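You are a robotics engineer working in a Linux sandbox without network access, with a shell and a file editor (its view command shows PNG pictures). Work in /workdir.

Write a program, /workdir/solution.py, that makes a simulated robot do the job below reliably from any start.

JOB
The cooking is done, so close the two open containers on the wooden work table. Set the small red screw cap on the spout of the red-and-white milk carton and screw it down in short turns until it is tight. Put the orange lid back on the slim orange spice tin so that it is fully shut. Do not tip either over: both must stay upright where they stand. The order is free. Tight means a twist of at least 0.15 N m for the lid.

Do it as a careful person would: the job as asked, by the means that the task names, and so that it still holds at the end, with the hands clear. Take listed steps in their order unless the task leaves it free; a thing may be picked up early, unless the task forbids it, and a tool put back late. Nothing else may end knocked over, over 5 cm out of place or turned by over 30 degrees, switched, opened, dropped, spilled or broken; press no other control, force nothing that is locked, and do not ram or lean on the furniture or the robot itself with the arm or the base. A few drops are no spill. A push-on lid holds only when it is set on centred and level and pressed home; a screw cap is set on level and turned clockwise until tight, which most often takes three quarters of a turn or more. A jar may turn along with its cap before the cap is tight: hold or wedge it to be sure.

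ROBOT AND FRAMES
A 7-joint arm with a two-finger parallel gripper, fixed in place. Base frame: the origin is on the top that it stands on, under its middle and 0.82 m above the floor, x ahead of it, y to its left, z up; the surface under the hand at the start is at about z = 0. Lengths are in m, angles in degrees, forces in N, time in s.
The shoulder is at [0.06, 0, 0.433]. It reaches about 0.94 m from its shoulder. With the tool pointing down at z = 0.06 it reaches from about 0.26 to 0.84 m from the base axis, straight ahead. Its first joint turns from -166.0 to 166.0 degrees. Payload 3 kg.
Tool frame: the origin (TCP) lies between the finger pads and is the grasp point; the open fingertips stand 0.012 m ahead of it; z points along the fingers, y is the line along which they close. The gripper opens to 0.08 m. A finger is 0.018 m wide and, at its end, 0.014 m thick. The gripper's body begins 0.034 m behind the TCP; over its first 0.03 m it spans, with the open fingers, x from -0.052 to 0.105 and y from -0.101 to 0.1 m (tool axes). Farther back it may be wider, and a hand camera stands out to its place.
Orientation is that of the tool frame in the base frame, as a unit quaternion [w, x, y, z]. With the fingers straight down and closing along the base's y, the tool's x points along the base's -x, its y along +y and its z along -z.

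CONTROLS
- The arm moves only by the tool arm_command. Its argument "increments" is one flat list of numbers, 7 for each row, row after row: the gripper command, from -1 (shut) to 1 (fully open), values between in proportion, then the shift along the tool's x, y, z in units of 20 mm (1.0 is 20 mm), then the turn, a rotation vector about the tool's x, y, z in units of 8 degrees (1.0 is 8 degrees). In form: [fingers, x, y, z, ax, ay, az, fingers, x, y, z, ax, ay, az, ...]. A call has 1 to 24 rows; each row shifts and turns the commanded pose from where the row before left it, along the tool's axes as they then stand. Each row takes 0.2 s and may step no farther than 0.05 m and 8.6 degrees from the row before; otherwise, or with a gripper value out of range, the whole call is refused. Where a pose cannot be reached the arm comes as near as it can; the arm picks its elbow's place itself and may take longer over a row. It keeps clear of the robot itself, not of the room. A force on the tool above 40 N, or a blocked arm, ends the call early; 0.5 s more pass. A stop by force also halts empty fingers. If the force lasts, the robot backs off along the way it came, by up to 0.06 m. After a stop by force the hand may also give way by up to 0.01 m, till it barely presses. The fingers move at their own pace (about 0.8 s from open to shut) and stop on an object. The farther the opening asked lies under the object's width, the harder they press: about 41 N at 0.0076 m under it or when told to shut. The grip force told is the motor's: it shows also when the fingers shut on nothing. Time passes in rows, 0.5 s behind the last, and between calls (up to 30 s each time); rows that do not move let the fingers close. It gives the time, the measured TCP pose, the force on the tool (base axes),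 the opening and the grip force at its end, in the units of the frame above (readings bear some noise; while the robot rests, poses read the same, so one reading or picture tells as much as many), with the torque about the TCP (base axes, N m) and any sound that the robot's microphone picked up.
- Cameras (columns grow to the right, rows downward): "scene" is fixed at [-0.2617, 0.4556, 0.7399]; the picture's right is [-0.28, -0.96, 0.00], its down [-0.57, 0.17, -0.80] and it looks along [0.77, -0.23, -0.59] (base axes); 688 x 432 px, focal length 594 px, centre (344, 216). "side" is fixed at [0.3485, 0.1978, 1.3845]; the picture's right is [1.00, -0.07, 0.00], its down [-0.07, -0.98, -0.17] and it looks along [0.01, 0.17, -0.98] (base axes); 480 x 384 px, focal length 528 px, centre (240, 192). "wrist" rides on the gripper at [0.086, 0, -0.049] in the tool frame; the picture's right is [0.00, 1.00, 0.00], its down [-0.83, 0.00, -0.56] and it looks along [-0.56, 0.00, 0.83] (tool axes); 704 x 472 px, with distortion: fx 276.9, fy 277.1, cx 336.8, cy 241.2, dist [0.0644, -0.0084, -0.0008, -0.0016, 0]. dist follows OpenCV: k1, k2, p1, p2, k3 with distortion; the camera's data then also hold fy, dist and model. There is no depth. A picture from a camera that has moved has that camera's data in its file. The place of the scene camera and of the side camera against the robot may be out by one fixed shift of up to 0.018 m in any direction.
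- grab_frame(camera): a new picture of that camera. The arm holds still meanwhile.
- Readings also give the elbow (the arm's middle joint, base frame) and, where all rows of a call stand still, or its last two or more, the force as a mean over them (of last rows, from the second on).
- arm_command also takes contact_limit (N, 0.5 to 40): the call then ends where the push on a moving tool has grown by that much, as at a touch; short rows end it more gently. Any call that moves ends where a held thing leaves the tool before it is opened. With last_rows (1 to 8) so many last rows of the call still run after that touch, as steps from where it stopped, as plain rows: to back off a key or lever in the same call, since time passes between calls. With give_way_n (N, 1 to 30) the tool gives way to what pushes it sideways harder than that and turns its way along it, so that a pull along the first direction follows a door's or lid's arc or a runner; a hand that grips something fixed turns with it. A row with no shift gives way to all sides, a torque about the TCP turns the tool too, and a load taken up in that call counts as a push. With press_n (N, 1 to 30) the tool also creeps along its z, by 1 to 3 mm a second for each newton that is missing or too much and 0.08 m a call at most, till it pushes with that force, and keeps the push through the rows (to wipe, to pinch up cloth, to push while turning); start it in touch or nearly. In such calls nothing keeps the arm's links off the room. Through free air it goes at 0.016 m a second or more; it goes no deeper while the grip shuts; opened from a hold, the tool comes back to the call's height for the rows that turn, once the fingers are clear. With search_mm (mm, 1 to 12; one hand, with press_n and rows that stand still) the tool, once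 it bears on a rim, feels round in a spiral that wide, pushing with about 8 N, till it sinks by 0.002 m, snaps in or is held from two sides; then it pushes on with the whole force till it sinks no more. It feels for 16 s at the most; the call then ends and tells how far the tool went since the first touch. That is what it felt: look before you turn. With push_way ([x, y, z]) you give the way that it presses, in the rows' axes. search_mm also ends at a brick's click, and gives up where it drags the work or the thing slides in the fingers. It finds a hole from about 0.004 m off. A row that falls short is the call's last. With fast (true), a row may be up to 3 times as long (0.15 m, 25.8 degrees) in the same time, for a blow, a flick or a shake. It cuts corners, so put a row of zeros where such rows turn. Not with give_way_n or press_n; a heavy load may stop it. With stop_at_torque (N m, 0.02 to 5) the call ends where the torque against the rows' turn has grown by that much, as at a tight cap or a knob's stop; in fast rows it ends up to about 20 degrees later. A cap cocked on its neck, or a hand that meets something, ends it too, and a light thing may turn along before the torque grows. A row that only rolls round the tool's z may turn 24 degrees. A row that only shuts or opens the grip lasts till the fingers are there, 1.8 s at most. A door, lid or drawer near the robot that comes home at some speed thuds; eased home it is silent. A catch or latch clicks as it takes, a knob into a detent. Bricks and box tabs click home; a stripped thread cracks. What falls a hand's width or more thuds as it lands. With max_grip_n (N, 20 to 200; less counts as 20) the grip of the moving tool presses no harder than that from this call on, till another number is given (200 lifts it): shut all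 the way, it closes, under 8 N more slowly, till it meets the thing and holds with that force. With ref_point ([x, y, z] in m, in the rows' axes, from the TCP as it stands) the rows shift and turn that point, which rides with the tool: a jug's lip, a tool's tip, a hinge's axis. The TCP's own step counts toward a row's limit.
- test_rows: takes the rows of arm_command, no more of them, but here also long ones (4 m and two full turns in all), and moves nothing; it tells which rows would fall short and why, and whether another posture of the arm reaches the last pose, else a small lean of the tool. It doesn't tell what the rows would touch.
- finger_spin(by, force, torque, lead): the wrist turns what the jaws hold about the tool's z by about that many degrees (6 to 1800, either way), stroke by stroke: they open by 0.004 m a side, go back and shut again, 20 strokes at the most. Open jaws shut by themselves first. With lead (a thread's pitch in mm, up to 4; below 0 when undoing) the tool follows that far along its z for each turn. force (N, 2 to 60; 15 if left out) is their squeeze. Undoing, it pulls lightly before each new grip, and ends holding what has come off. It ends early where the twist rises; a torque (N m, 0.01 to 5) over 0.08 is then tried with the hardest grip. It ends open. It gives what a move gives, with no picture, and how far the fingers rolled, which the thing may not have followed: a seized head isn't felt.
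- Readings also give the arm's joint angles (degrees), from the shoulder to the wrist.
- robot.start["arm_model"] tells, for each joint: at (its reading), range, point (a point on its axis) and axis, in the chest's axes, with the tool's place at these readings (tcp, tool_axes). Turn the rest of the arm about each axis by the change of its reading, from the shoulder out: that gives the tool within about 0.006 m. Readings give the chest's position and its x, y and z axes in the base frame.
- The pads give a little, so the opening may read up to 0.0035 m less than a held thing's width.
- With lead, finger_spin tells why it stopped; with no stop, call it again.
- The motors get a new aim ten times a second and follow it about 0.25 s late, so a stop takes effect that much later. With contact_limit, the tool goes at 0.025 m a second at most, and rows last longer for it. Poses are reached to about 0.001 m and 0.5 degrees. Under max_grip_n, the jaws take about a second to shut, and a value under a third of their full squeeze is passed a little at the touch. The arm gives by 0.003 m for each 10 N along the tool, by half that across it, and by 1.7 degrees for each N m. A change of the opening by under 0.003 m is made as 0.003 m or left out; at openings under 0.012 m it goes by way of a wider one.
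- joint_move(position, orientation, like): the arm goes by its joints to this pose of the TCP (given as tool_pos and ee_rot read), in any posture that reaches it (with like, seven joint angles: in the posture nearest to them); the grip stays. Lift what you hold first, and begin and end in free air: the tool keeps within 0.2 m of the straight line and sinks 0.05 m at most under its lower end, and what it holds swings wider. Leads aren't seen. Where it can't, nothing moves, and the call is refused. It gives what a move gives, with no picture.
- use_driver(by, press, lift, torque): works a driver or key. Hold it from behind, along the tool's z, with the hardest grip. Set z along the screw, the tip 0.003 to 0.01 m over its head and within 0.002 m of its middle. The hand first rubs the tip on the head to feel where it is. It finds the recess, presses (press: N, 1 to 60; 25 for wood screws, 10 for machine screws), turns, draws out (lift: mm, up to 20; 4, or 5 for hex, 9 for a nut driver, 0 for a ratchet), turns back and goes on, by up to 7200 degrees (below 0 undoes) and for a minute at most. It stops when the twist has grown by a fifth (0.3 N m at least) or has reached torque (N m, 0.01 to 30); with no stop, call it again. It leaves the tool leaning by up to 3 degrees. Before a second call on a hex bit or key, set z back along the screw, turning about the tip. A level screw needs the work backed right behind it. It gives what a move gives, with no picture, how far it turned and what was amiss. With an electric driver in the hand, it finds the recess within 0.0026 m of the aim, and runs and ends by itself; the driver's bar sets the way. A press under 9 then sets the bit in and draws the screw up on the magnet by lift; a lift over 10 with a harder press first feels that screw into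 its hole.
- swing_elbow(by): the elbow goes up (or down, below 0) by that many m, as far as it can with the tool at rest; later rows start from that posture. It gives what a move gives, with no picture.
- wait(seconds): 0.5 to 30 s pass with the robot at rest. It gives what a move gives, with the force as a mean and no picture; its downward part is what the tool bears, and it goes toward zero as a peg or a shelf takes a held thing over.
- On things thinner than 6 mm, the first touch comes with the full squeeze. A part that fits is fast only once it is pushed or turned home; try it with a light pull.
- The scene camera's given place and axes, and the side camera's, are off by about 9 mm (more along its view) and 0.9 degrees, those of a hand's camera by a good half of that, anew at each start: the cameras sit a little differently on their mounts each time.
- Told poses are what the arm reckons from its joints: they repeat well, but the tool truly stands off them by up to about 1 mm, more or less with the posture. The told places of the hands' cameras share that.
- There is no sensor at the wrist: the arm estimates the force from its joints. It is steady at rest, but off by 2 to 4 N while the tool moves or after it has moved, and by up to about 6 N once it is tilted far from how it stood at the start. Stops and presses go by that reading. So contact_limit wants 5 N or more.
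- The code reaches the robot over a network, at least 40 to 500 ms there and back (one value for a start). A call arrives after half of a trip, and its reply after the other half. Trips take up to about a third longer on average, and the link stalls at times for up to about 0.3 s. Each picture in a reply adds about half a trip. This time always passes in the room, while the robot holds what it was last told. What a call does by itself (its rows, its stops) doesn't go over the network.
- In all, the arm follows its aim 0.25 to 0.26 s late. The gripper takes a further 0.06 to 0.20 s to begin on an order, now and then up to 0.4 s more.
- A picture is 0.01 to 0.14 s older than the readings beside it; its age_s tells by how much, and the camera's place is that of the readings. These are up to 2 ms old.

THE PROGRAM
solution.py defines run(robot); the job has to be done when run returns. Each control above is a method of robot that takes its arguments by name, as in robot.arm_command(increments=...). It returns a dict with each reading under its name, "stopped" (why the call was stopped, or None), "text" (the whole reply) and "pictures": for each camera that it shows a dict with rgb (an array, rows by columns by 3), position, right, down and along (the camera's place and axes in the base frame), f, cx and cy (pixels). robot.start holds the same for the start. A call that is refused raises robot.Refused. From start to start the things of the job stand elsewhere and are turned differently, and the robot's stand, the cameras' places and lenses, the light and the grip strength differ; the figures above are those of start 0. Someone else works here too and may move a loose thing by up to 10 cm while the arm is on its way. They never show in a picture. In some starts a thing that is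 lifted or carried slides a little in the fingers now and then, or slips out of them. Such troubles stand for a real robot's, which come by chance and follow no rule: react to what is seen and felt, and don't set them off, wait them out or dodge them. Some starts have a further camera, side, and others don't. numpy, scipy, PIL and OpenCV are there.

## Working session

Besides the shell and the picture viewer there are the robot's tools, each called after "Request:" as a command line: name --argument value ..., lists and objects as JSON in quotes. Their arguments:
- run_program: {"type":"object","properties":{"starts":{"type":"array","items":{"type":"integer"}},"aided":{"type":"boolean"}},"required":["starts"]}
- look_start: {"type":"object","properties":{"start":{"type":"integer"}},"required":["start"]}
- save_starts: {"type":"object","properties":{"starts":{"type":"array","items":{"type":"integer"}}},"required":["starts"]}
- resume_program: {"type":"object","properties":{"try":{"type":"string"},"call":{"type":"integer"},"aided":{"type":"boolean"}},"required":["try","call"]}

Start 0 reads:
t: 0.0
tool_pos: [0.4818, 0.2195, 0.3653]
ee_rot: [0.0, 0.0, 1.0, 0.0]
wrist_force: [0.0, 0.0, 0.0]
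torque: [0.0, 0.0, 0.0]
gripper_width: 0.0801
gripper_force: 0.0
joint angles: [24.1, -7.5, 3.3, 137.6, 0.6, 49.8, 27.0]
elbow: [0.0953, 0.021, 0.7569]
chest position: [0.0001, 0.0001, 0.4331]
chest axes: [[1.0, 0.0, 0.0], [0.0, 1.0, 0.0], [0.0, 0.0, 1.0]]
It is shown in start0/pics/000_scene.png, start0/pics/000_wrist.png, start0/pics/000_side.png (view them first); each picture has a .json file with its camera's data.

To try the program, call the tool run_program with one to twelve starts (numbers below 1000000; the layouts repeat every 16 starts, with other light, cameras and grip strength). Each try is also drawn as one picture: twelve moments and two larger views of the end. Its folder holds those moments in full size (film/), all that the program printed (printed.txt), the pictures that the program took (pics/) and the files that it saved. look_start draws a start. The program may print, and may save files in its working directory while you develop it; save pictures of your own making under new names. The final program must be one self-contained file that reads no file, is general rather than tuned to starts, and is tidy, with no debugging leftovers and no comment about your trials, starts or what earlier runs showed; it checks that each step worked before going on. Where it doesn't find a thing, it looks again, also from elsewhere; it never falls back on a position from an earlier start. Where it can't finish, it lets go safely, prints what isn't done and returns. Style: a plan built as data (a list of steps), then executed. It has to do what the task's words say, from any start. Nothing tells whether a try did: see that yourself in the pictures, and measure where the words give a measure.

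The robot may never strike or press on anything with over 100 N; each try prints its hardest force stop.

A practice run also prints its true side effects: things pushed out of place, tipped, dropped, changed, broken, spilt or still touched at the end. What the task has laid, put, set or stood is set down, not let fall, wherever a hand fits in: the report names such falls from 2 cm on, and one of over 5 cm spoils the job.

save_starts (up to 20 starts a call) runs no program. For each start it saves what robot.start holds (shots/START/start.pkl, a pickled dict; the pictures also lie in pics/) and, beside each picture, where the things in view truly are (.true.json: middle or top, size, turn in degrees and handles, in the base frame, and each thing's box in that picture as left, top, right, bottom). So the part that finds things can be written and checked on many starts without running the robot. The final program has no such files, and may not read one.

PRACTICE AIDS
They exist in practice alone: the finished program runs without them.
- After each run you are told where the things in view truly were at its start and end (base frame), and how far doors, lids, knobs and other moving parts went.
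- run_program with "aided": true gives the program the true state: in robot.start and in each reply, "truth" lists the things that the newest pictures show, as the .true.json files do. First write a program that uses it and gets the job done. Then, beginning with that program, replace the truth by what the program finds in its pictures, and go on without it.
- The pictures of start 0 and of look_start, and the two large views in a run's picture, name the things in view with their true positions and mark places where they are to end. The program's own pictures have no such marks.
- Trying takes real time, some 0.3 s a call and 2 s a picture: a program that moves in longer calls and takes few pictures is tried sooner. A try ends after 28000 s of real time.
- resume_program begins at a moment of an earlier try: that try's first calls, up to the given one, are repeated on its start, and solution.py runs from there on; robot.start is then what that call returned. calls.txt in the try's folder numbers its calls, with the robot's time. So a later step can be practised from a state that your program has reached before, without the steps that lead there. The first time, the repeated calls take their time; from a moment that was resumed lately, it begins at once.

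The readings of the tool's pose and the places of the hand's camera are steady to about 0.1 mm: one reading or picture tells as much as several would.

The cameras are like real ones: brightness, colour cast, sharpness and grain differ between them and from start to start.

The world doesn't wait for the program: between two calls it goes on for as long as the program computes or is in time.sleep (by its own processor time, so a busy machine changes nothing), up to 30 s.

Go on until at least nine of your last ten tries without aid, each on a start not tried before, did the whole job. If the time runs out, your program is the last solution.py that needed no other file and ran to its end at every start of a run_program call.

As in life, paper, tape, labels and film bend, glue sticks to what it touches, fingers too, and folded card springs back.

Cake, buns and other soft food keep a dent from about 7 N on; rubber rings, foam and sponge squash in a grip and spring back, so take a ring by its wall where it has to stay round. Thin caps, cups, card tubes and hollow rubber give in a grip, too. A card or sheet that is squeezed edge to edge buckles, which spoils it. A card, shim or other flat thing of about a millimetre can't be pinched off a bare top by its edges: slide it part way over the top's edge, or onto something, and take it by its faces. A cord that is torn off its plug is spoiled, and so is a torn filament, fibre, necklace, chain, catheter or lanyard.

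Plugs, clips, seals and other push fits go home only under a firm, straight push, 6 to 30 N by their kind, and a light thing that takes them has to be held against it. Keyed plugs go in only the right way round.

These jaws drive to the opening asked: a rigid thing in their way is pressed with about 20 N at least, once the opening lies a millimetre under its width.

```bash
cd /workdir; ls -laR . | head -50; cat start0/pics/*.json; nproc; free -g; python3 -c "import cv2, scipy, numpy; print(cv2.__version__, scipy.__version__, numpy.__version__)"; python3 --version
```

```text
.:
total 16
drwxr-xr-x  4 agent agent 4096 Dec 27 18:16 .
drwxr-xr-x 22 root  root  4096 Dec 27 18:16 ..
drwxr-xr-x  2 agent agent 4096 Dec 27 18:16 pics
drwxr-xr-x  3 agent agent 4096 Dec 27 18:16 start0

./pics:
total 8
drwxr-xr-x 2 agent agent 4096 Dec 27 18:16 .
drwxr-xr-x 4 agent agent 4096 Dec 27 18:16 ..

./start0:
total 12
drwxr-xr-x 3 agent agent 4096 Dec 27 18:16 .
drwxr-xr-x 4 agent agent 4096 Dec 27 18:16 ..
drwxr-xr-x 2 agent agent 4096 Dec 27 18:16 pics

./start0/pics:
total 1228
drwxr-xr-x 2 agent agent   4096 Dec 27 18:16 .
drwxr-xr-x 3 agent agent   4096 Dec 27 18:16 ..
-rw-r--r-- 1 agent agent    195 Jan  1  1970 000_scene.json
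-rw-r--r-- 1 agent agent 447667 Jan  1  1970 000_scene.png
-rw-r--r-- 1 agent agent    194 Jan  1  1970 000_side.json
-rw-r--r-- 1 agent agent 324607 Jan  1  1970 000_side.png
-rw-r--r-- 1 agent agent    277 Jan  1  1970 000_wrist.json
-rw-r--r-- 1 agent agent 456889 Jan  1  1970 000_wrist.png
{"position": [-0.2617, 0.4556, 0.7399], "right": [-0.28, -0.96, 0.0], "down": [-0.5708, 0.1665, -0.804], "along": [0.7719, -0.2251, -0.5946], "f": 593.5, "cx": 344.0, "cy": 216.0, "age_s": 0.111}{"position": [0.3485, 0.1978, 1.3845], "right": [0.9977, -0.068, 0.0], "down": [-0.067, -0.9827, -0.1727], "along": [0.0118, 0.1723, -0.985], "f": 527.5, "cx": 240.0, "cy": 192.0, "age_s": 0.11}{"position": [0.3958, 0.2192, 0.4144], "right": [0.0005, 1.0, -0.0003], "down": [0.8277, -0.0003, 0.5611], "along": [0.5611, -0.0006, -0.8277], "f": 276.9, "cx": 336.8, "cy": 241.2, "fy": 277.1, "dist": [0.0644, -0.0084, -0.0008, -0.0016, 0], "model": "radial", "age_s": 0.032}2
               total        used        free      shared  buff/cache   available
Mem:               3           0           3           0           0           3
Swap:              0           0           0
4.12.0 1.16.1 2.3.5
Python 3.13.15
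```

View /workdir/start0/pics/000_scene.png

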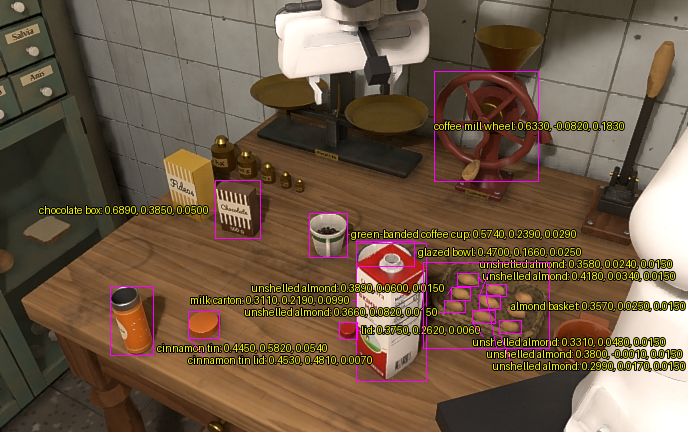

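View /workdir/start0/pics/000_wrist.png

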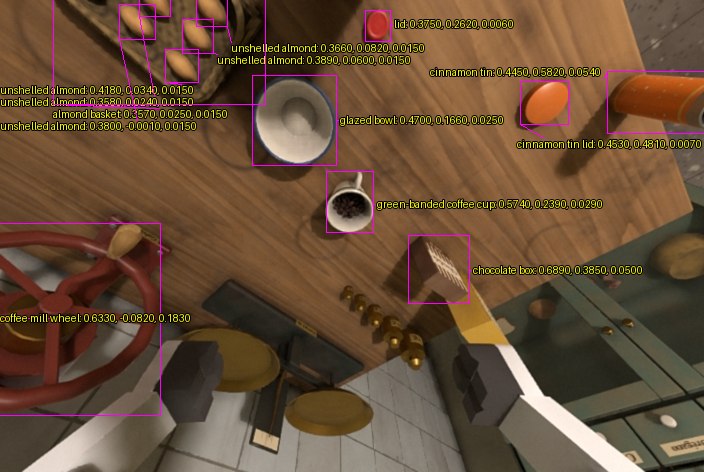

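View /workdir/start0/pics/000_side.png

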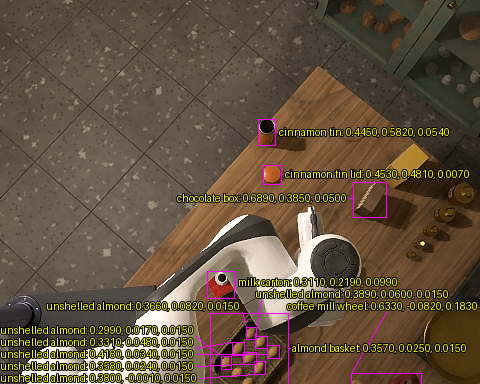

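Request:
save_starts --starts '[0,1,2,3,4,5,6,7,8,9,10,11,12,13,14,15]'

```text
shots/0: start.pkl, pics/000_scene.true.json, pics/000_wrist.true.json, pics/000_side.true.json
shots/1: start.pkl, pics/000_scene.true.json, pics/000_wrist.true.json, pics/000_side.true.json
shots/2: start.pkl, pics/000_scene.true.json, pics/000_wrist.true.json, pics/000_side.true.json
shots/3: start.pkl, pics/000_scene.true.json, pics/000_wrist.true.json, pics/000_side.true.json
shots/4: start.pkl, pics/000_scene.true.json, pics/000_wrist.true.json, pics/000_side.true.json
shots/5: start.pkl, pics/000_scene.true.json, pics/000_wrist.true.json, pics/000_side.true.json
shots/6: start.pkl, pics/000_scene.true.json, pics/000_wrist.true.json, pics/000_side.true.json
shots/7: start.pkl, pics/000_scene.true.json, pics/000_wrist.true.json, pics/000_side.true.json
shots/8: start.pkl, pics/000_scene.true.json, pics/000_wrist.true.json, pics/000_side.true.json
shots/9: start.pkl, pics/000_scene.true.json, pics/000_wrist.true.json, pics/000_side.true.json
shots/10: start.pkl, pics/000_scene.true.json, pics/000_wrist.true.json, pics/000_side.true.json
shots/11: start.pkl, pics/000_scene.true.json, pics/000_wrist.true.json, pics/000_side.true.json
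shots/12: start.pkl, pics/000_scene.true.json, pics/000_wrist.true.json, pics/000_side.true.json
shots/13: start.pkl, pics/000_scene.true.json, pics/000_wrist.true.json, pics/000_side.true.json
shots/14: start.pkl, pics/000_scene.true.json, pics/000_wrist.true.json, pics/000_side.true.json
shots/15: start.pkl, pics/000_scene.true.json, pics/000_wrist.true.json, pics/000_side.true.json
```

```bash
cd /workdir; ls -R shots/0; cat shots/0/pics/000_scene.true.json; echo; python3 -c "
import pickle
d=pickle.load(open('shots/0/start.pkl','rb'))
for k,v in d.items():
    if k=='pictures':
        for c,p in v.items(): print(c,{a:(b if a!='rgb' else b.shape) for a,b in p.items()})
    else: print(k,repr(v))
"
```

```text
shots/0:
pics
start.pkl

shots/0/pics:
000_scene.json
000_scene.png
000_scene.true.json
000_side.json
000_side.png
000_side.true.json
000_wrist.json
000_wrist.png
000_wrist.true.json
{"time_s": 0.0, "things": [{"name": "milk carton", "centre": [0.311, 0.219, 0.099], "size": [0.069, 0.069, 0.198], "yaw": -156.0, "tilt": 0, "foot_top_z": [0.0, 0.198], "box": [356, 243, 426, 381]}, {"name": "cinnamon tin", "centre": [0.445, 0.582, 0.054], "size": [0.04, 0.04, 0.107], "yaw": -165.0, "tilt": 0, "foot_top_z": [0.0, 0.107], "box": [110, 286, 153, 355]}, {"name": "glazed bowl", "centre": [0.47, 0.166, 0.025], "size": [0.1, 0.095, 0.051], "yaw": -42.0, "tilt": 0, "foot_top_z": [0.0, 0.051], "box": [356, 241, 414, 266]}, {"name": "green-banded coffee cup", "centre": [0.574, 0.239, 0.029], "size": [0.088, 0.068, 0.059], "yaw": 165.0, "tilt": 0, "foot_top_z": [0.0, 0.059], "box": [309, 213, 347, 257]}, {"name": "lid", "centre": [0.375, 0.262, 0.006], "size": [0.027, 0.027, 0.011], "yaw": 135.0, "tilt": 0, "foot_top_z": [0.0, 0.011], "box": [339, 322, 357, 339]}, {"name":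 "coffee mill wheel", "centre": [0.633, -0.082, 0.183], "handles": [[0.605, -0.053, 0.105]], "moves": "turns", "axis": [0.71, -0.71, 0.0], "pivot": [0.646, -0.094, 0.19], "now": 0.0, "shut_open": [0.0, 360.0], "box": [434, 71, 538, 181]}, {"name": "unshelled almond", "centre": [0.366, 0.082, 0.015], "size": [0.035, 0.024, 0.016], "yaw": -131.0, "tilt": 0, "foot_top_z": [0.007, 0.023], "box": [444, 300, 465, 312]}, {"name": "unshelled almond", "centre": [0.389, 0.06, 0.015], "size": [0.036, 0.024, 0.016], "yaw": -137.0, "tilt": 0, "foot_top_z": [0.007, 0.023], "box": [451, 287, 470, 300]}, {"name": "unshelled almond", "centre": [0.418, 0.034, 0.015], "size": [0.039, 0.024, 0.016], "yaw": -135.0, "tilt": 0, "foot_top_z": [0.007, 0.023], "box": [457, 273, 478, 286]}, {"name": "chocolate box", "centre": [0.689, 0.385, 0.05], "size": [0.07, 0.03, 0.1], "yaw": -127.0, "tilt": 0, "foot_top_z": [0.0, 0.1], "box": [215, 180, 260, 238]}, {"name": "unshelled almond", "centre": [0.331, 0.048, 0.015], "size": [0.039, 0.024, 0.016], "yaw": -131.0, "tilt": 0, "foot_top_z": [0.007, 0.023], "box": [472, 310, 495, 323]}, {"name": "unshelled almond", "centre": [0.358, 0.024, 0.015], "size": [0.039, 0.024, 0.016], "yaw": -145.0, "tilt": 0, "foot_top_z": [0.007, 0.023], "box": [479, 295, 500, 309]}, {"name": "almond basket", "centre": [0.357, 0.025, 0.015], "size": [0.17, 0.13, 0.03], "yaw": -135.0, "tilt": 0, "foot_top_z": [0.0, 0.03], "box": [423, 262, 549, 348]}, {"name": "unshelled almond", "centre": [0.38, -0.001, 0.015], "size": [0.036, 0.024, 0.016], "yaw": -131.0, "tilt": 0, "foot_top_z": [0.007, 0.023], "box": [486, 284, 506, 296]}, {"name": "cinnamon tin lid", "centre": [0.453, 0.481, 0.007], "size": [0.05, 0.05, 0.014], "yaw": 135.0, "tilt": 0, "foot_top_z": [0.0, 0.014], "box": [188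, 311, 219, 338]}, {"name": "unshelled almond", "centre": [0.299, 0.017, 0.015], "size": [0.034, 0.024, 0.016], "yaw": -126.0, "tilt": 0, "foot_top_z": [0.007, 0.023], "box": [499, 320, 521, 333]}]}
stopped None
text 't: 0.0\ntool_pos: [0.4818, 0.2195, 0.3653]\nee_rot: [0.0, 0.0, 1.0, 0.0]\nwrist_force: [0.0, 0.0, 0.0]\ntorque: [0.0, 0.0, 0.0]\ngripper_width: 0.0801\ngripper_force: 0.0\njoint angles: [24.1, -7.5, 3.3, 137.6, 0.6, 49.8, 27.0]\nelbow: [0.0953, 0.021, 0.7569]\nchest position: [0.0001, 0.0001, 0.4331]\nchest axes: [[1.0, 0.0, 0.0], [0.0, 1.0, 0.0], [0.0, 0.0, 1.0]]'
t 0.0
tool_pos [0.4818, 0.2195, 0.3653]
ee_rot [0.0, 0.0, 1.0, 0.0]
wrist_force [0.0, 0.0, 0.0]
torque [0.0, 0.0, 0.0]
gripper_width 0.0801
gripper_force 0.0
joint angles [24.1, -7.5, 3.3, 137.6, 0.6, 49.8, 27.0]
elbow [0.0953, 0.021, 0.7569]
chest position [0.0001, 0.0001, 0.4331]
chest axes [[1.0, 0.0, 0.0], [0.0, 1.0, 0.0], [0.0, 0.0, 1.0]]
scene {'position': array([-0.2617,  0.4556,  0.7399]), 'right': array([-0.28, -0.96,  0.  ]), 'down': array([-0.5708,  0.1665, -0.804 ]), 'along': array([ 0.7719, -0.2251, -0.5946]), 'f': 593.5, 'cx': 344.0, 'cy': 216.0, 'age_s': 0.111, 'rgb': (432, 688, 3)}
wrist {'position': array([0.3958, 0.2192, 0.4144]), 'right': array([ 5.e-04,  1.e+00, -3.e-04]), 'down': array([ 8.277e-01, -3.000e-04,  5.611e-01]), 'along': array([ 5.611e-01, -6.000e-04, -8.277e-01]), 'f': 276.9, 'cx': 336.8, 'cy': 241.2, 'fy': 277.1, 'dist': array([ 0.0644, -0.0084, -0.0008, -0.0016,  0.    ]), 'model': 'radial', 'age_s': 0.032, 'rgb': (472, 704, 3)}
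side {'position': array([0.3485, 0.1978, 1.3845]), 'right': array([ 0.9977, -0.068 ,  0.    ]), 'down': array([-0.067 , -0.9827, -0.1727]), 'along': array([ 0.0118,  0.1723, -0.985 ]), 'f': 527.5, 'cx': 240.0, 'cy': 192.0, 'age_s': 0.11, 'rgb': (384, 480, 3)}
arm_model {'at': [24.14, -7.46, 3.31, 137.63, 0.56, 49.82, 27.04], 'range': [[-164.0, 164.0], [-99.0, 99.0], [-164.0, 164.0], [6.0, 174.0], [-164.0, 164.0], [-33.0, 179.0], [-209.0, 119.0]], 'point': [[0.06, 0.0, 0.0], [0.06, 0.0, 0.0], [0.0225, -0.0168, 0.3134], [0.0951, 0.021, 0.3241], [0.4034, 0.1793, 0.1393], [0.4034, 0.1793, 0.1393], [0.4818, 0.2194, 0.0323]], 'axis': [[0.0, 0.0, 1.0], [-0.409, 0.9126, 0.0], [-0.1185, -0.0531, 0.9915], [-0.4605, 0.8876, -0.0075], [0.6804, 0.3475, -0.6452], [-0.4549, 0.8906, 0.0], [0.0, 0.0, -1.0]], 'slides': [False, False, False, False, False, False, False], 'tcp': [0.4818, 0.2194, -0.0677], 'tool_axes': [[-1.0, -0.0002, 0.0], [-0.0002, 1.0, 0.0], [0.0, 0.0, -1.0]]}
```

```bash
cd /workdir; cat > info.py <<'E'
import pickle,json,sys,glob
import numpy as np
for s in map(int,sys.argv[1:]):
    d=pickle.load(open(f'shots/{s}/start.pkl','rb'))
    T={}
    seen={}
    for f in sorted(glob.glob(f'shots/{s}/pics/*.true.json')):
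        for t in json.load(open(f))['things']:
            T[t['name']]=t; seen.setdefault(t['name'],[]).append(f.split('_')[-1][:2])
    print(s,d['tool_pos'],d['ee_rot'],d['joint angles'],{c:(np.round(p['position'],2).tolist(),p['f'],p['rgb'].shape[:2]) for c,p in d['pictures'].items()})
    for n in ['milk carton','lid','cinnamon tin','cinnamon tin lid']:
        t=T.get(n)
        print('    ',n,t and (t['centre'],t['size'],t['yaw'],seen[n]))
    print('    others',[n for n in T if n not in ['milk carton','lid','cinnamon tin','cinnamon tin lid']])
E
python3 info.py $(seq 0 15)
cat > mont.py <<'E'
import pickle,sys,cv2,numpy as np
cam=sys.argv[1]; out=sys.argv[2]
ims=[]
for s in map(int,sys.argv[3:]):
    d=pickle.load(open(f'shots/{s}/start.pkl','rb'))
    if cam not in d['pictures']: continue
    im=d['pictures'][cam]['rgb'][:,:,::-1].copy()
    im=cv2.resize(im,(688,432))
    cv2.putText(im,str(s),(5,25),0,0.8,(0,255,0),2)
    ims.append(im)
while len(ims)%2: ims.append(ims[0]*0)
cv2.imwrite(out,np.vstack([np.hstack(ims[i:i+2]) for i in range(0,len(ims),2)]))
E
mkdir -p v; python3 mont.py scene v/a.png 0 1 2 3 4 5;python3 mont.py scene v/b.png 6 7 8 9 10 11; python3 mont.py scene v/c.png 12 13 14 15
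```

```text
0 [0.4818, 0.2195, 0.3653] [0.0, 0.0, 1.0, 0.0] [24.1, -7.5, 3.3, 137.6, 0.6, 49.8, 27.0] {'scene': ([-0.26, 0.46, 0.74], 593.5, (432, 688)), 'wrist': ([0.4, 0.22, 0.41], 276.9, (472, 704)), 'side': ([0.35, 0.2, 1.38], 527.5, (384, 480))}
     milk carton ([0.311, 0.219, 0.099], [0.069, 0.069, 0.198], -156.0, ['sc', 'si', 'wr'])
     lid ([0.375, 0.262, 0.006], [0.027, 0.027, 0.011], 135.0, ['sc', 'si', 'wr'])
     cinnamon tin ([0.445, 0.582, 0.054], [0.04, 0.04, 0.107], -165.0, ['sc', 'si', 'wr'])
     cinnamon tin lid ([0.453, 0.481, 0.007], [0.05, 0.05, 0.014], 135.0, ['sc', 'si', 'wr'])
    others ['glazed bowl', 'green-banded coffee cup', 'coffee mill wheel', 'unshelled almond', 'chocolate box', 'almond basket']
1 [0.2715, 0.4818, 0.3868] [0.0, 0.0, 1.0, 0.0] [65.6, -0.9, 0.7, 126.4, 0.0, 54.4, 66.2] {'scene': ([-0.19, 0.59, 0.82], 593.5, (432, 688)), 'wrist': ([0.19, 0.48, 0.44], 276.9, (472, 704)), 'side': ([0.21, 0.39, 1.39], 527.5, (384, 480))}
     milk carton ([0.229, 0.286, 0.099], [0.069, 0.069, 0.198], 59.0, ['sc', 'si', 'wr'])
     lid None
     cinnamon tin ([0.535, 0.547, 0.054], [0.04, 0.04, 0.107], -53.0, ['sc', 'si', 'wr'])
     cinnamon tin lid ([0.453, 0.481, 0.007], [0.05, 0.05, 0.014], 135.0, ['sc', 'si', 'wr'])
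    others []
2 [0.4313, 0.2231, 0.3437] [0.001, 0.001, 1.0, 0.001] [28.8, -12.5, 2.2, 146.8, 0.7, 45.7, 30.5] {'scene': ([-0.15, 0.69, 0.63], 593.5, (432, 688)), 'wrist': ([0.35, 0.22, 0.39], 276.9, (472, 704)), 'side': ([0.54, 0.31, 0.99], 527.5, (384, 480))}
     milk carton ([0.506, 0.337, 0.099], [0.069, 0.069, 0.198], -120.0, ['sc', 'si', 'wr'])
     lid ([0.375, 0.262, 0.006], [0.027, 0.027, 0.011], 135.0, ['sc', 'si', 'wr'])
     cinnamon tin ([0.619, 0.479, 0.054], [0.04, 0.04, 0.107], 134.0, ['sc', 'si', 'wr'])
     cinnamon tin lid ([0.453, 0.481, 0.007], [0.05, 0.05, 0.014], 135.0, ['sc', 'si', 'wr'])
    others ['glazed bowl', 'green-banded coffee cup', 'unshelled almond', 'almond basket', 'coffee mill wheel']
3 [0.1945, 0.3665, 0.4273] [0.0, -0.001, 1.0, 0.0] [68.6, -27.4, 1.2, 146.9, 0.6, 60.6, 69.2] {'scene': ([0.53, 0.34, 0.98], 483.4, (432, 688)), 'wrist': ([0.11, 0.37, 0.48], 276.9, (472, 704)), 'side': ([0.44, 0.99, 0.52], 527.5, (384, 480))}
     milk carton ([0.583, 0.389, 0.099], [0.069, 0.069, 0.198], 117.0, ['sc', 'si', 'wr'])
     lid None
     cinnamon tin ([0.498, 0.348, 0.054], [0.04, 0.04, 0.107], -32.0, ['sc', 'si', 'wr'])
     cinnamon tin lid None
    others []
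4 [0.0574, 0.4936, 0.4387] [0.0, 0.0, 1.0, 0.0] [59.4, -10.9, 29.6, 128.2, 6.1, 61.5, 85.6] {'scene': ([-0.38, 0.27, 0.77], 593.5, (432, 688)), 'wrist': ([-0.03, 0.49, 0.49], 276.9, (472, 704)), 'side': ([0.25, 0.28, 1.36], 527.5, (384, 480))}
     milk carton ([0.188, 0.256, 0.099], [0.069, 0.069, 0.198], -81.0, ['sc', 'si', 'wr'])
     lid None
     cinnamon tin ([0.298, 0.387, 0.054], [0.04, 0.04, 0.107], 115.0, ['sc', 'si', 'wr'])
     cinnamon tin lid None
    others []
5 [0.44, 0.239, 0.3765] [0.0, 0.0, 1.0, 0.0] [30.2, -12.9, 2.0, 141.6, 0.6, 51.3, 31.8] {'scene': ([-0.13, 0.68, 0.81], 593.5, (432, 688)), 'wrist': ([0.35, 0.24, 0.43], 276.9, (472, 704)), 'side': ([0.41, 0.57, 1.01], 440.7, (384, 480))}
     milk carton ([0.197, 0.322, 0.099], [0.069, 0.069, 0.198], -152.0, ['sc', 'si', 'wr'])
     lid ([0.375, 0.262, 0.006], [0.027, 0.027, 0.011], 135.0, ['sc', 'si', 'wr'])
     cinnamon tin ([0.602, 0.488, 0.054], [0.04, 0.04, 0.107], -18.0, ['sc', 'si', 'wr'])
     cinnamon tin lid ([0.453, 0.481, 0.007], [0.05, 0.05, 0.014], 135.0, ['sc', 'si', 'wr'])
    others ['glazed bowl', 'green-banded coffee cup', 'unshelled almond', 'coffee mill wheel', 'almond basket', 'chocolate box']
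6 [0.3507, 0.293, 0.3783] [0.0, -0.001, 1.0, 0.0] [43.9, -19.5, 1.3, 147.8, 0.5, 51.7, 44.7] {'scene': ([0.02, -0.4, 0.79], 593.5, (432, 688)), 'wrist': ([0.26, 0.29, 0.43], 276.9, (472, 704)), 'side': ([0.27, -0.06, 1.43], 527.5, (384, 480))}
     milk carton ([0.316, -0.052, 0.099], [0.069, 0.069, 0.198], -6.0, ['sc', 'si', 'wr'])
     lid None
     cinnamon tin ([0.787, 0.086, 0.054], [0.04, 0.04, 0.107], 102.0, ['sc', 'si', 'wr'])
     cinnamon tin lid None
    others []
7 [0.23, 0.4666, 0.4095] [0.0, 0.0, 1.0, 0.0] [66.5, -7.3, 3.4, 130.4, 0.5, 56.9, 69.6] {'scene': ([0.82, 0.55, 0.87], 400.4, (432, 688)), 'wrist': ([0.14, 0.47, 0.46], 276.9, (472, 704)), 'side': ([0.35, 0.79, 1.33], 527.5, (384, 480))}
     milk carton ([0.311, 0.223, 0.099], [0.069, 0.069, 0.198], 123.0, ['sc', 'si', 'wr'])
     lid None
     cinnamon tin ([0.635, 0.47, 0.054], [0.04, 0.04, 0.107], -17.0, ['sc', 'si', 'wr'])
     cinnamon tin lid None
    others []
8 [0.2366, 0.4211, 0.3374] [0.0, 0.0, 1.0, -0.001] [64.4, -7.8, 2.9, 142.8, 0.6, 45.1, 66.9] {'scene': ([0.72, 0.52, 0.9], 394.7, (432, 688)), 'wrist': ([0.15, 0.42, 0.39], 276.9, (472, 704)), 'side': ([0.17, 0.28, 1.03], 516.2, (384, 480))}
     milk carton ([0.211, 0.299, 0.099], [0.069, 0.069, 0.198], -161.0, ['sc', 'si', 'wr'])
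     lid ([0.375, 0.262, 0.006], [0.027, 0.027, 0.011], 135.0, ['sc', 'si', 'wr'])
     cinnamon tin ([0.535, 0.544, 0.054], [0.04, 0.04, 0.107], 160.0, ['sc', 'si', 'wr'])
     cinnamon tin lid ([0.453, 0.481, 0.007], [0.05, 0.05, 0.014], 135.0, ['sc', 'si', 'wr'])
    others []
9 [0.2623, 0.4401, 0.3935] [0.001, 0.0, 1.0, 0.001] [62.5, -8.3, 2.7, 134.1, 0.4, 54.1, 65.0] {'scene': ([0.23, -0.24, 0.77], 593.5, (432, 688)), 'wrist': ([0.18, 0.44, 0.44], 276.9, (472, 704)), 'side': ([0.35, 0.29, 0.99], 459.8, (384, 480))}
     milk carton ([0.421, 0.284, 0.099], [0.069, 0.069, 0.198], 86.0, ['sc', 'si', 'wr'])
     lid ([0.339, 0.226, 0.006], [0.027, 0.027, 0.011], 135.0, ['sc', 'si', 'wr'])
     cinnamon tin ([0.53, 0.348, 0.054], [0.04, 0.04, 0.107], 157.0, ['sc', 'si', 'wr'])
     cinnamon tin lid ([0.417, 0.445, 0.007], [0.05, 0.05, 0.014], 135.0, ['sc', 'si', 'wr'])
    others []
10 [0.4783, 0.0798, 0.3349] [-0.001, 0.0, 1.0, 0.0] [8.7, -12.8, 2.2, 148.5, 0.7, 44.4, 10.2] {'scene': ([0.23, -0.48, 0.56], 285.9, (432, 688)), 'wrist': ([0.39, 0.08, 0.38], 276.9, (472, 704)), 'side': ([0.35, 0.28, 1.05], 322.1, (384, 480))}
     milk carton ([0.334, 0.202, 0.099], [0.069, 0.069, 0.198], 4.0, ['sc', 'si', 'wr'])
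     lid ([0.41, 0.297, 0.006], [0.027, 0.027, 0.011], 135.0, ['sc', 'si', 'wr'])
     cinnamon tin ([0.615, 0.515, 0.054], [0.04, 0.04, 0.107], -111.0, ['sc', 'si', 'wr'])
     cinnamon tin lid None
    others ['coffee mill wheel', 'unshelled almond', 'glazed bowl', 'almond basket', 'green-banded coffee cup']
11 [0.381, 0.1501, 0.371] [0.0, 0.0, 1.0, 0.0] [24.1, -30.3, 1.0, 157.9, 0.6, 52.4, 24.6] {'scene': ([-0.9, 0.61, 0.94], 593.5, (432, 688)), 'wrist': ([0.29, 0.15, 0.42], 276.9, (472, 704)), 'side': ([0.41, 0.42, 0.96], 487.0, (384, 480))}
     milk carton ([0.385, 0.484, 0.099], [0.069, 0.069, 0.198], -102.0, ['sc', 'si', 'wr'])
     lid ([0.41, 0.297, 0.006], [0.027, 0.027, 0.011], 135.0, ['sc', 'si', 'wr'])
     cinnamon tin ([0.467, 0.427, 0.054], [0.04, 0.04, 0.107], 126.0, ['sc', 'si', 'wr'])
     cinnamon tin lid None
    others ['unshelled almond', 'glazed bowl', 'almond basket', 'coffee mill wheel', 'small clay dish']
12 [0.4359, 0.2148, 0.3579] [0.001, 0.001, 1.0, 0.001] [27.9, -14.1, 1.9, 145.9, 0.7, 48.0, 29.3] {'scene': ([-0.15, 0.57, 0.76], 593.5, (432, 688)), 'wrist': ([0.35, 0.21, 0.41], 276.9, (472, 704)), 'side': ([0.38, 0.51, 1.37], 527.5, (384, 480))}
     milk carton ([0.372, 0.416, 0.099], [0.069, 0.069, 0.198], 138.0, ['sc', 'si', 'wr'])
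     lid ([0.41, 0.297, 0.006], [0.027, 0.027, 0.011], 135.0, ['sc', 'si', 'wr'])
     cinnamon tin ([0.504, 0.651, 0.054], [0.04, 0.04, 0.107], -52.0, ['sc', 'si', 'wr'])
     cinnamon tin lid None
    others ['glazed bowl', 'unshelled almond', 'green-banded coffee cup', 'almond basket', 'coffee mill wheel']
13 [0.4772, 0.1434, 0.4057] [0.001, -0.001, 1.0, 0.0] [17.1, -16.7, 1.8, 140.7, 0.6, 55.9, 18.5] {'scene': ([-0.21, 0.43, 0.65], 593.5, (432, 688)), 'wrist': ([0.39, 0.14, 0.45], 276.9, (472, 704)), 'side': ([0.3, 0.43, 0.96], 527.5, (384, 480))}
     milk carton ([0.314, 0.373, 0.099], [0.069, 0.069, 0.198], -85.0, ['sc', 'si', 'wr'])
     lid ([0.41, 0.297, 0.006], [0.027, 0.027, 0.011], 135.0, ['sc', 'si', 'wr'])
     cinnamon tin ([0.458, 0.432, 0.054], [0.04, 0.04, 0.107], 161.0, ['sc', 'si', 'wr'])
     cinnamon tin lid None
    others ['coffee mill wheel', 'glazed bowl', 'unshelled almond', 'almond basket', 'green-banded coffee cup']
14 [0.5594, -0.0164, 0.4025] [0.0, 0.001, 1.0, 0.0] [-1.5, -6.3, -0.4, 130.4, 0.0, 55.9, -1.8] {'scene': ([0.31, 0.72, 0.9], 430.1, (432, 688)), 'wrist': ([0.47, -0.02, 0.45], 276.9, (472, 704)), 'side': ([0.75, 0.48, 1.37], 527.5, (384, 480))}
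     milk carton ([0.561, 0.489, 0.099], [0.069, 0.069, 0.198], 49.0, ['sc', 'si', 'wr'])
     lid None
     cinnamon tin ([0.531, 0.595, 0.054], [0.04, 0.04, 0.107], 88.0, ['sc', 'si', 'wr'])
     cinnamon tin lid None
    others ['coffee mill wheel', 'almond cracker lever', 'right balance pan', 'unshelled almond', 'glazed bowl', 'almond basket']
15 [0.1044, 0.3689, 0.397] [-0.001, 0.001, 1.0, -0.001] [76.9, -29.1, 6.0, 152.8, 3.6, 56.3, 80.3] {'scene': ([0.29, -0.4, 0.48], 593.5, (432, 688)), 'wrist': ([0.02, 0.37, 0.45], 276.9, (472, 704)), 'side': ([0.32, 0.3, 1.05], 339.1, (384, 480))}
     milk carton ([0.317, 0.233, 0.099], [0.069, 0.069, 0.198], -46.0, ['sc', 'si', 'wr'])
     lid None
     cinnamon tin ([0.587, 0.511, 0.054], [0.04, 0.04, 0.107], -31.0, ['sc', 'si', 'wr'])
     cinnamon tin lid None
    others []
```

View /workdir/v/a.png

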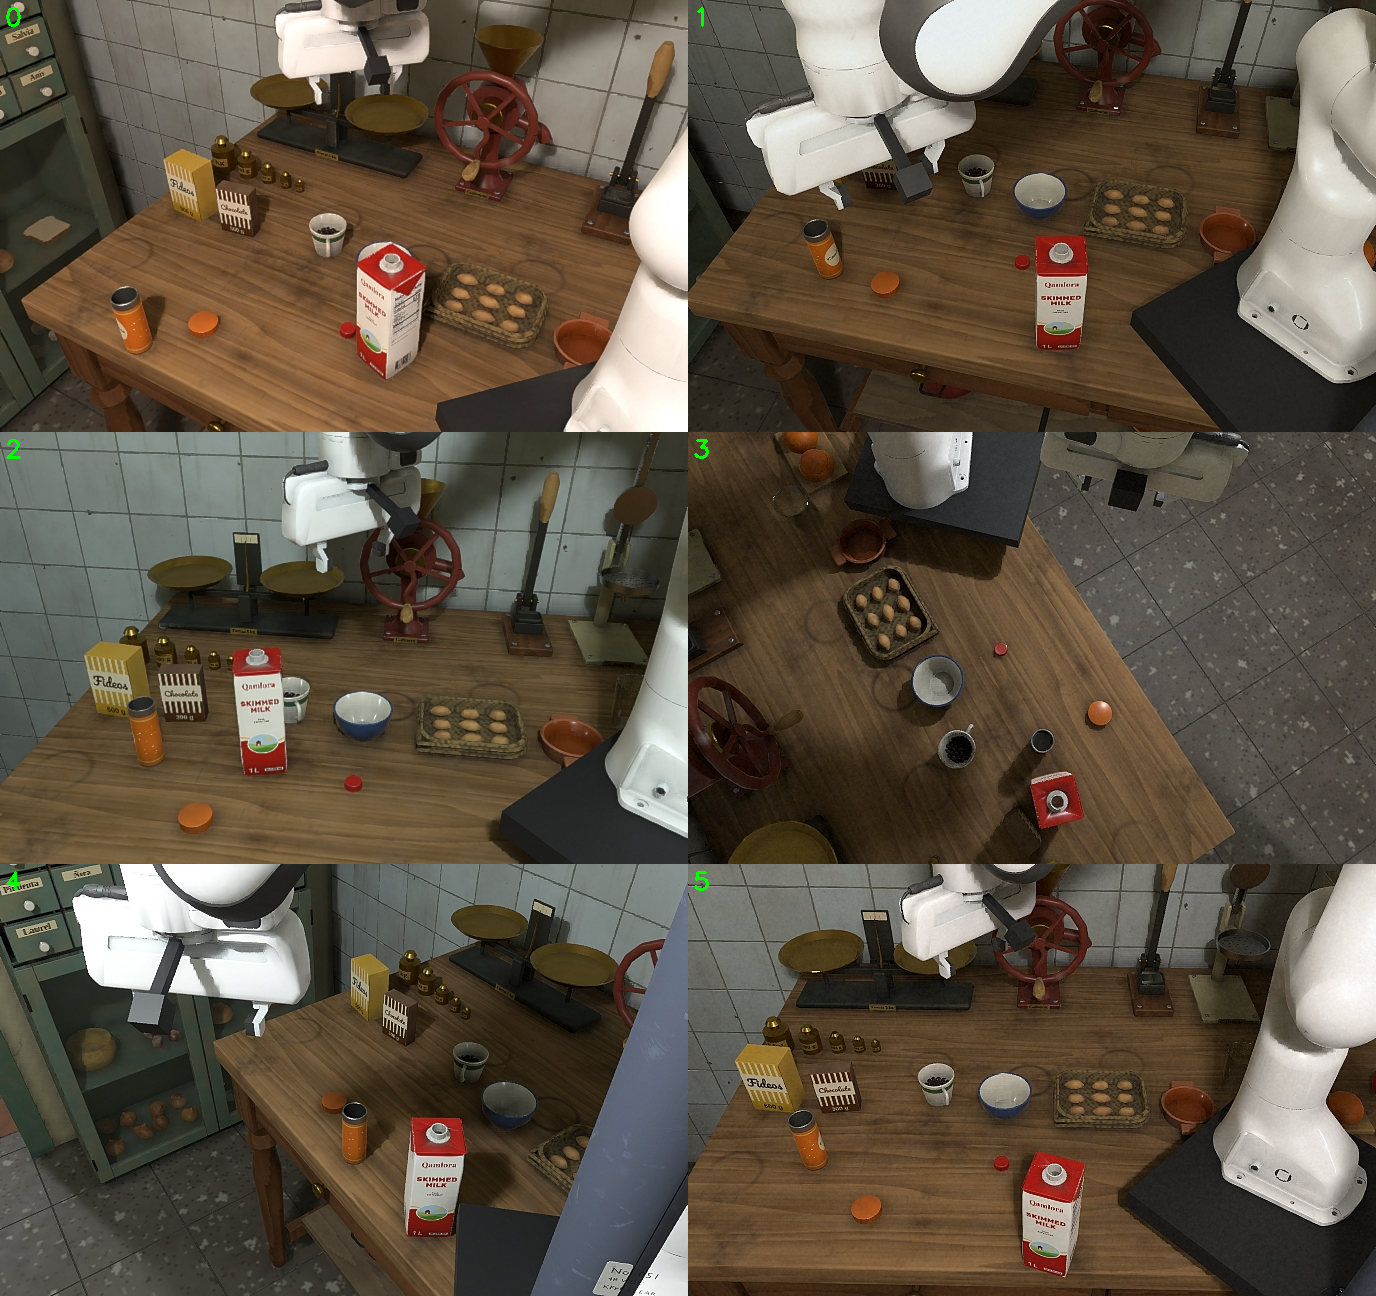

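View /workdir/v/b.png

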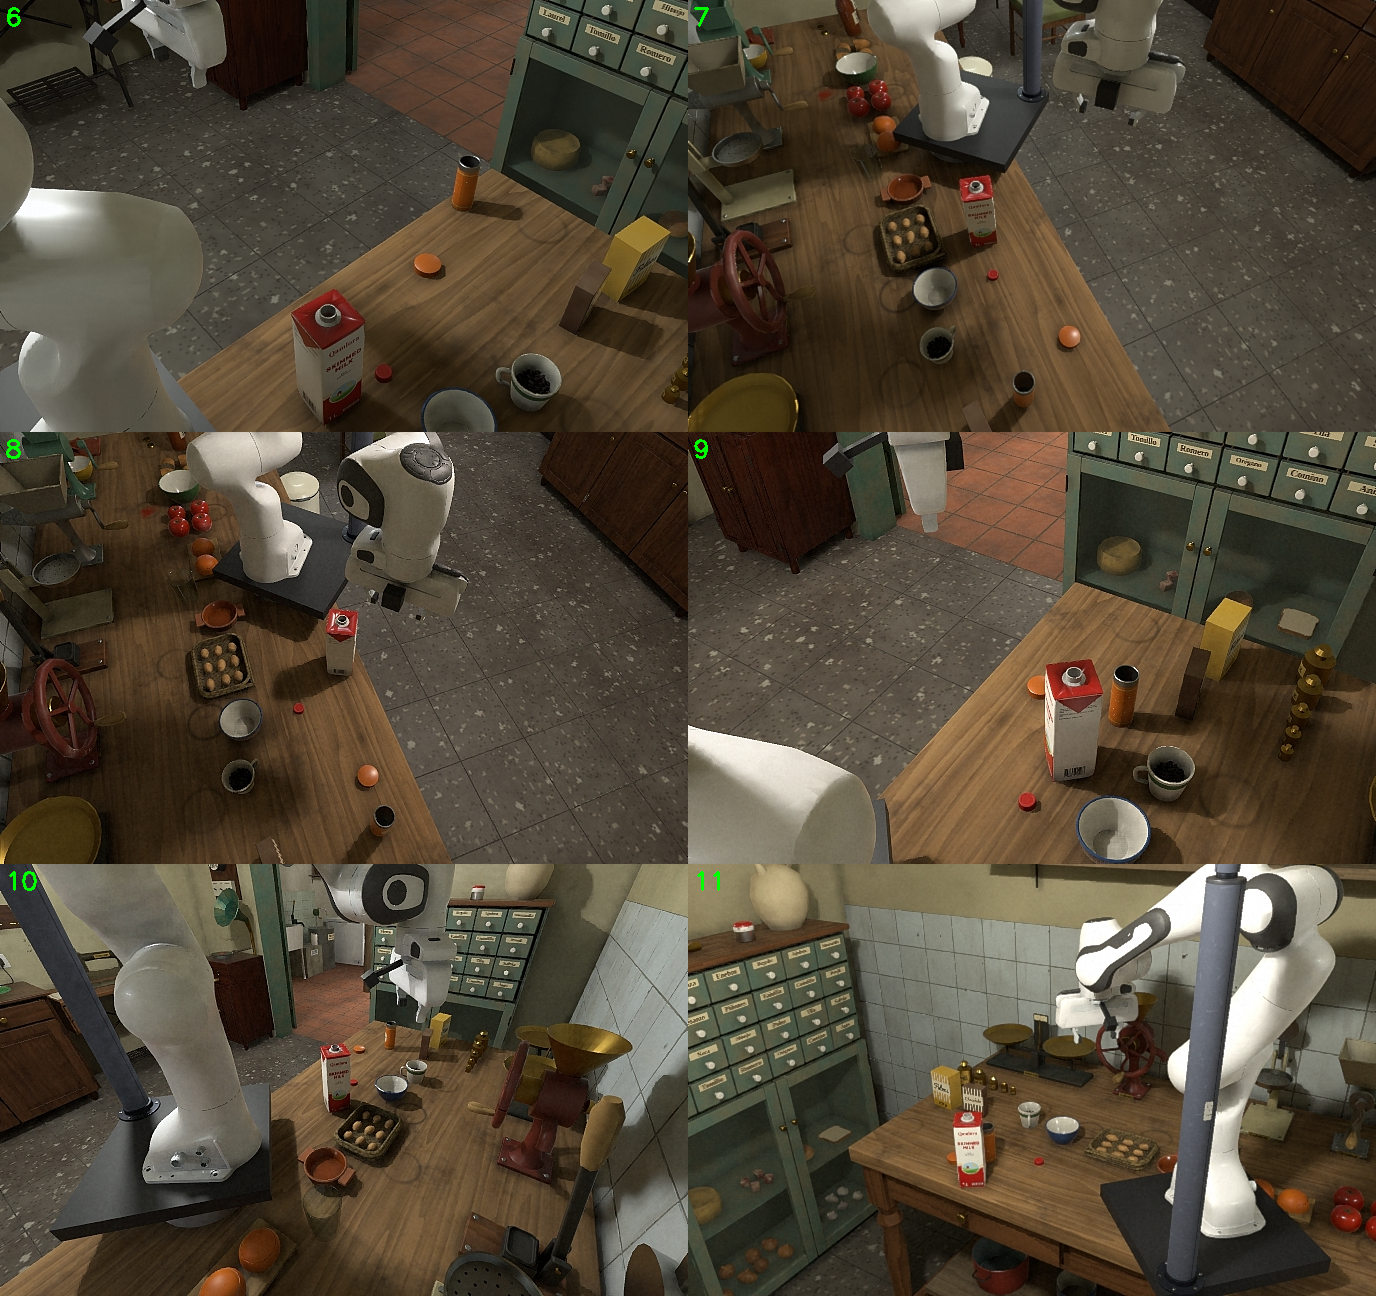

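View /workdir/v/c.png

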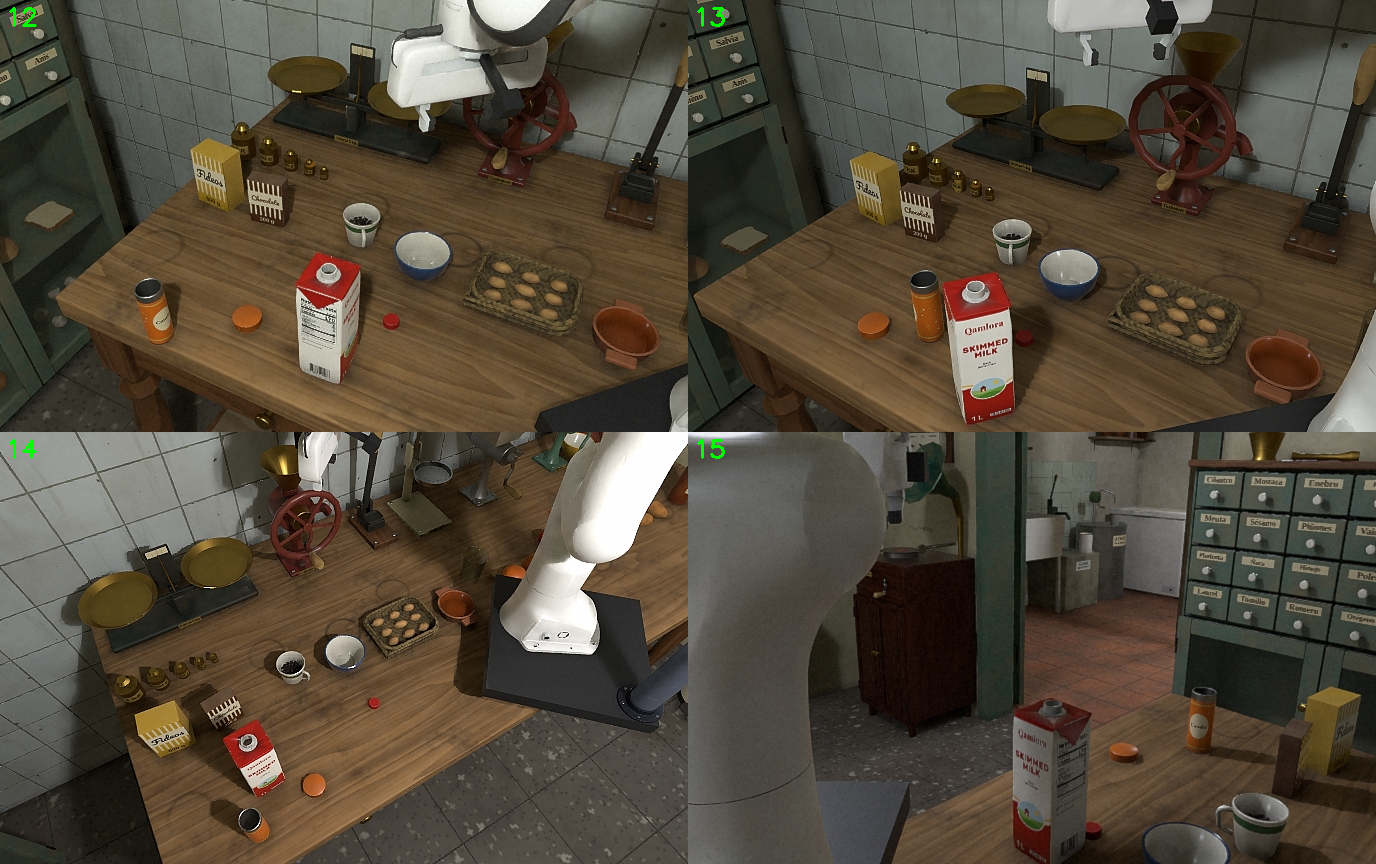

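```bash
cd /workdir; python3 mont.py side v/a.png 0 1 2 3 4 5 6 7;python3 mont.py side v/b.png 8 9 10 11 12 13 14 15; python3 mont.py wrist v/c.png 1 2 5 11 12 14; cat shots/3/pics/*true.json
```

```text
{"time_s": 0.0, "things": [{"name": "milk carton", "centre": [0.583, 0.389, 0.099], "size": [0.069, 0.069, 0.198], "yaw": 117.0, "tilt": 0, "foot_top_z": [0.0, 0.198], "box": [342, 338, 396, 397]}, {"name": "cinnamon tin", "centre": [0.498, 0.348, 0.054], "size": [0.04, 0.04, 0.107], "yaw": -32.0, "tilt": 0, "foot_top_z": [0.0, 0.107], "box": [343, 297, 366, 321]}]}{"time_s": 0.0, "things": [{"name": "milk carton", "centre": [0.583, 0.389, 0.099], "size": [0.069, 0.069, 0.198], "yaw": 117.0, "tilt": 0, "foot_top_z": [0.0, 0.198], "box": [68, 231, 144, 384]}, {"name": "cinnamon tin", "centre": [0.498, 0.348, 0.054], "size": [0.04, 0.04, 0.107], "yaw": -32.0, "tilt": 0, "foot_top_z": [0.0, 0.107], "box": [159, 274, 190, 353]}]}{"time_s": 0.0, "things": [{"name": "milk carton", "centre": [0.583, 0.389, 0.099], "size": [0.069, 0.069, 0.198], "yaw": 117.0, "tilt": 0, "foot_top_z": [0.0, 0.198], "box": [324, 281, 375, 385]}, {"name": "cinnamon tin", "centre": [0.498, 0.348, 0.054], "size": [0.04, 0.04, 0.107], "yaw": -32.0, "tilt": 0, "foot_top_z": [0.0, 0.107], "box": [316, 259, 338, 311]}]}
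```

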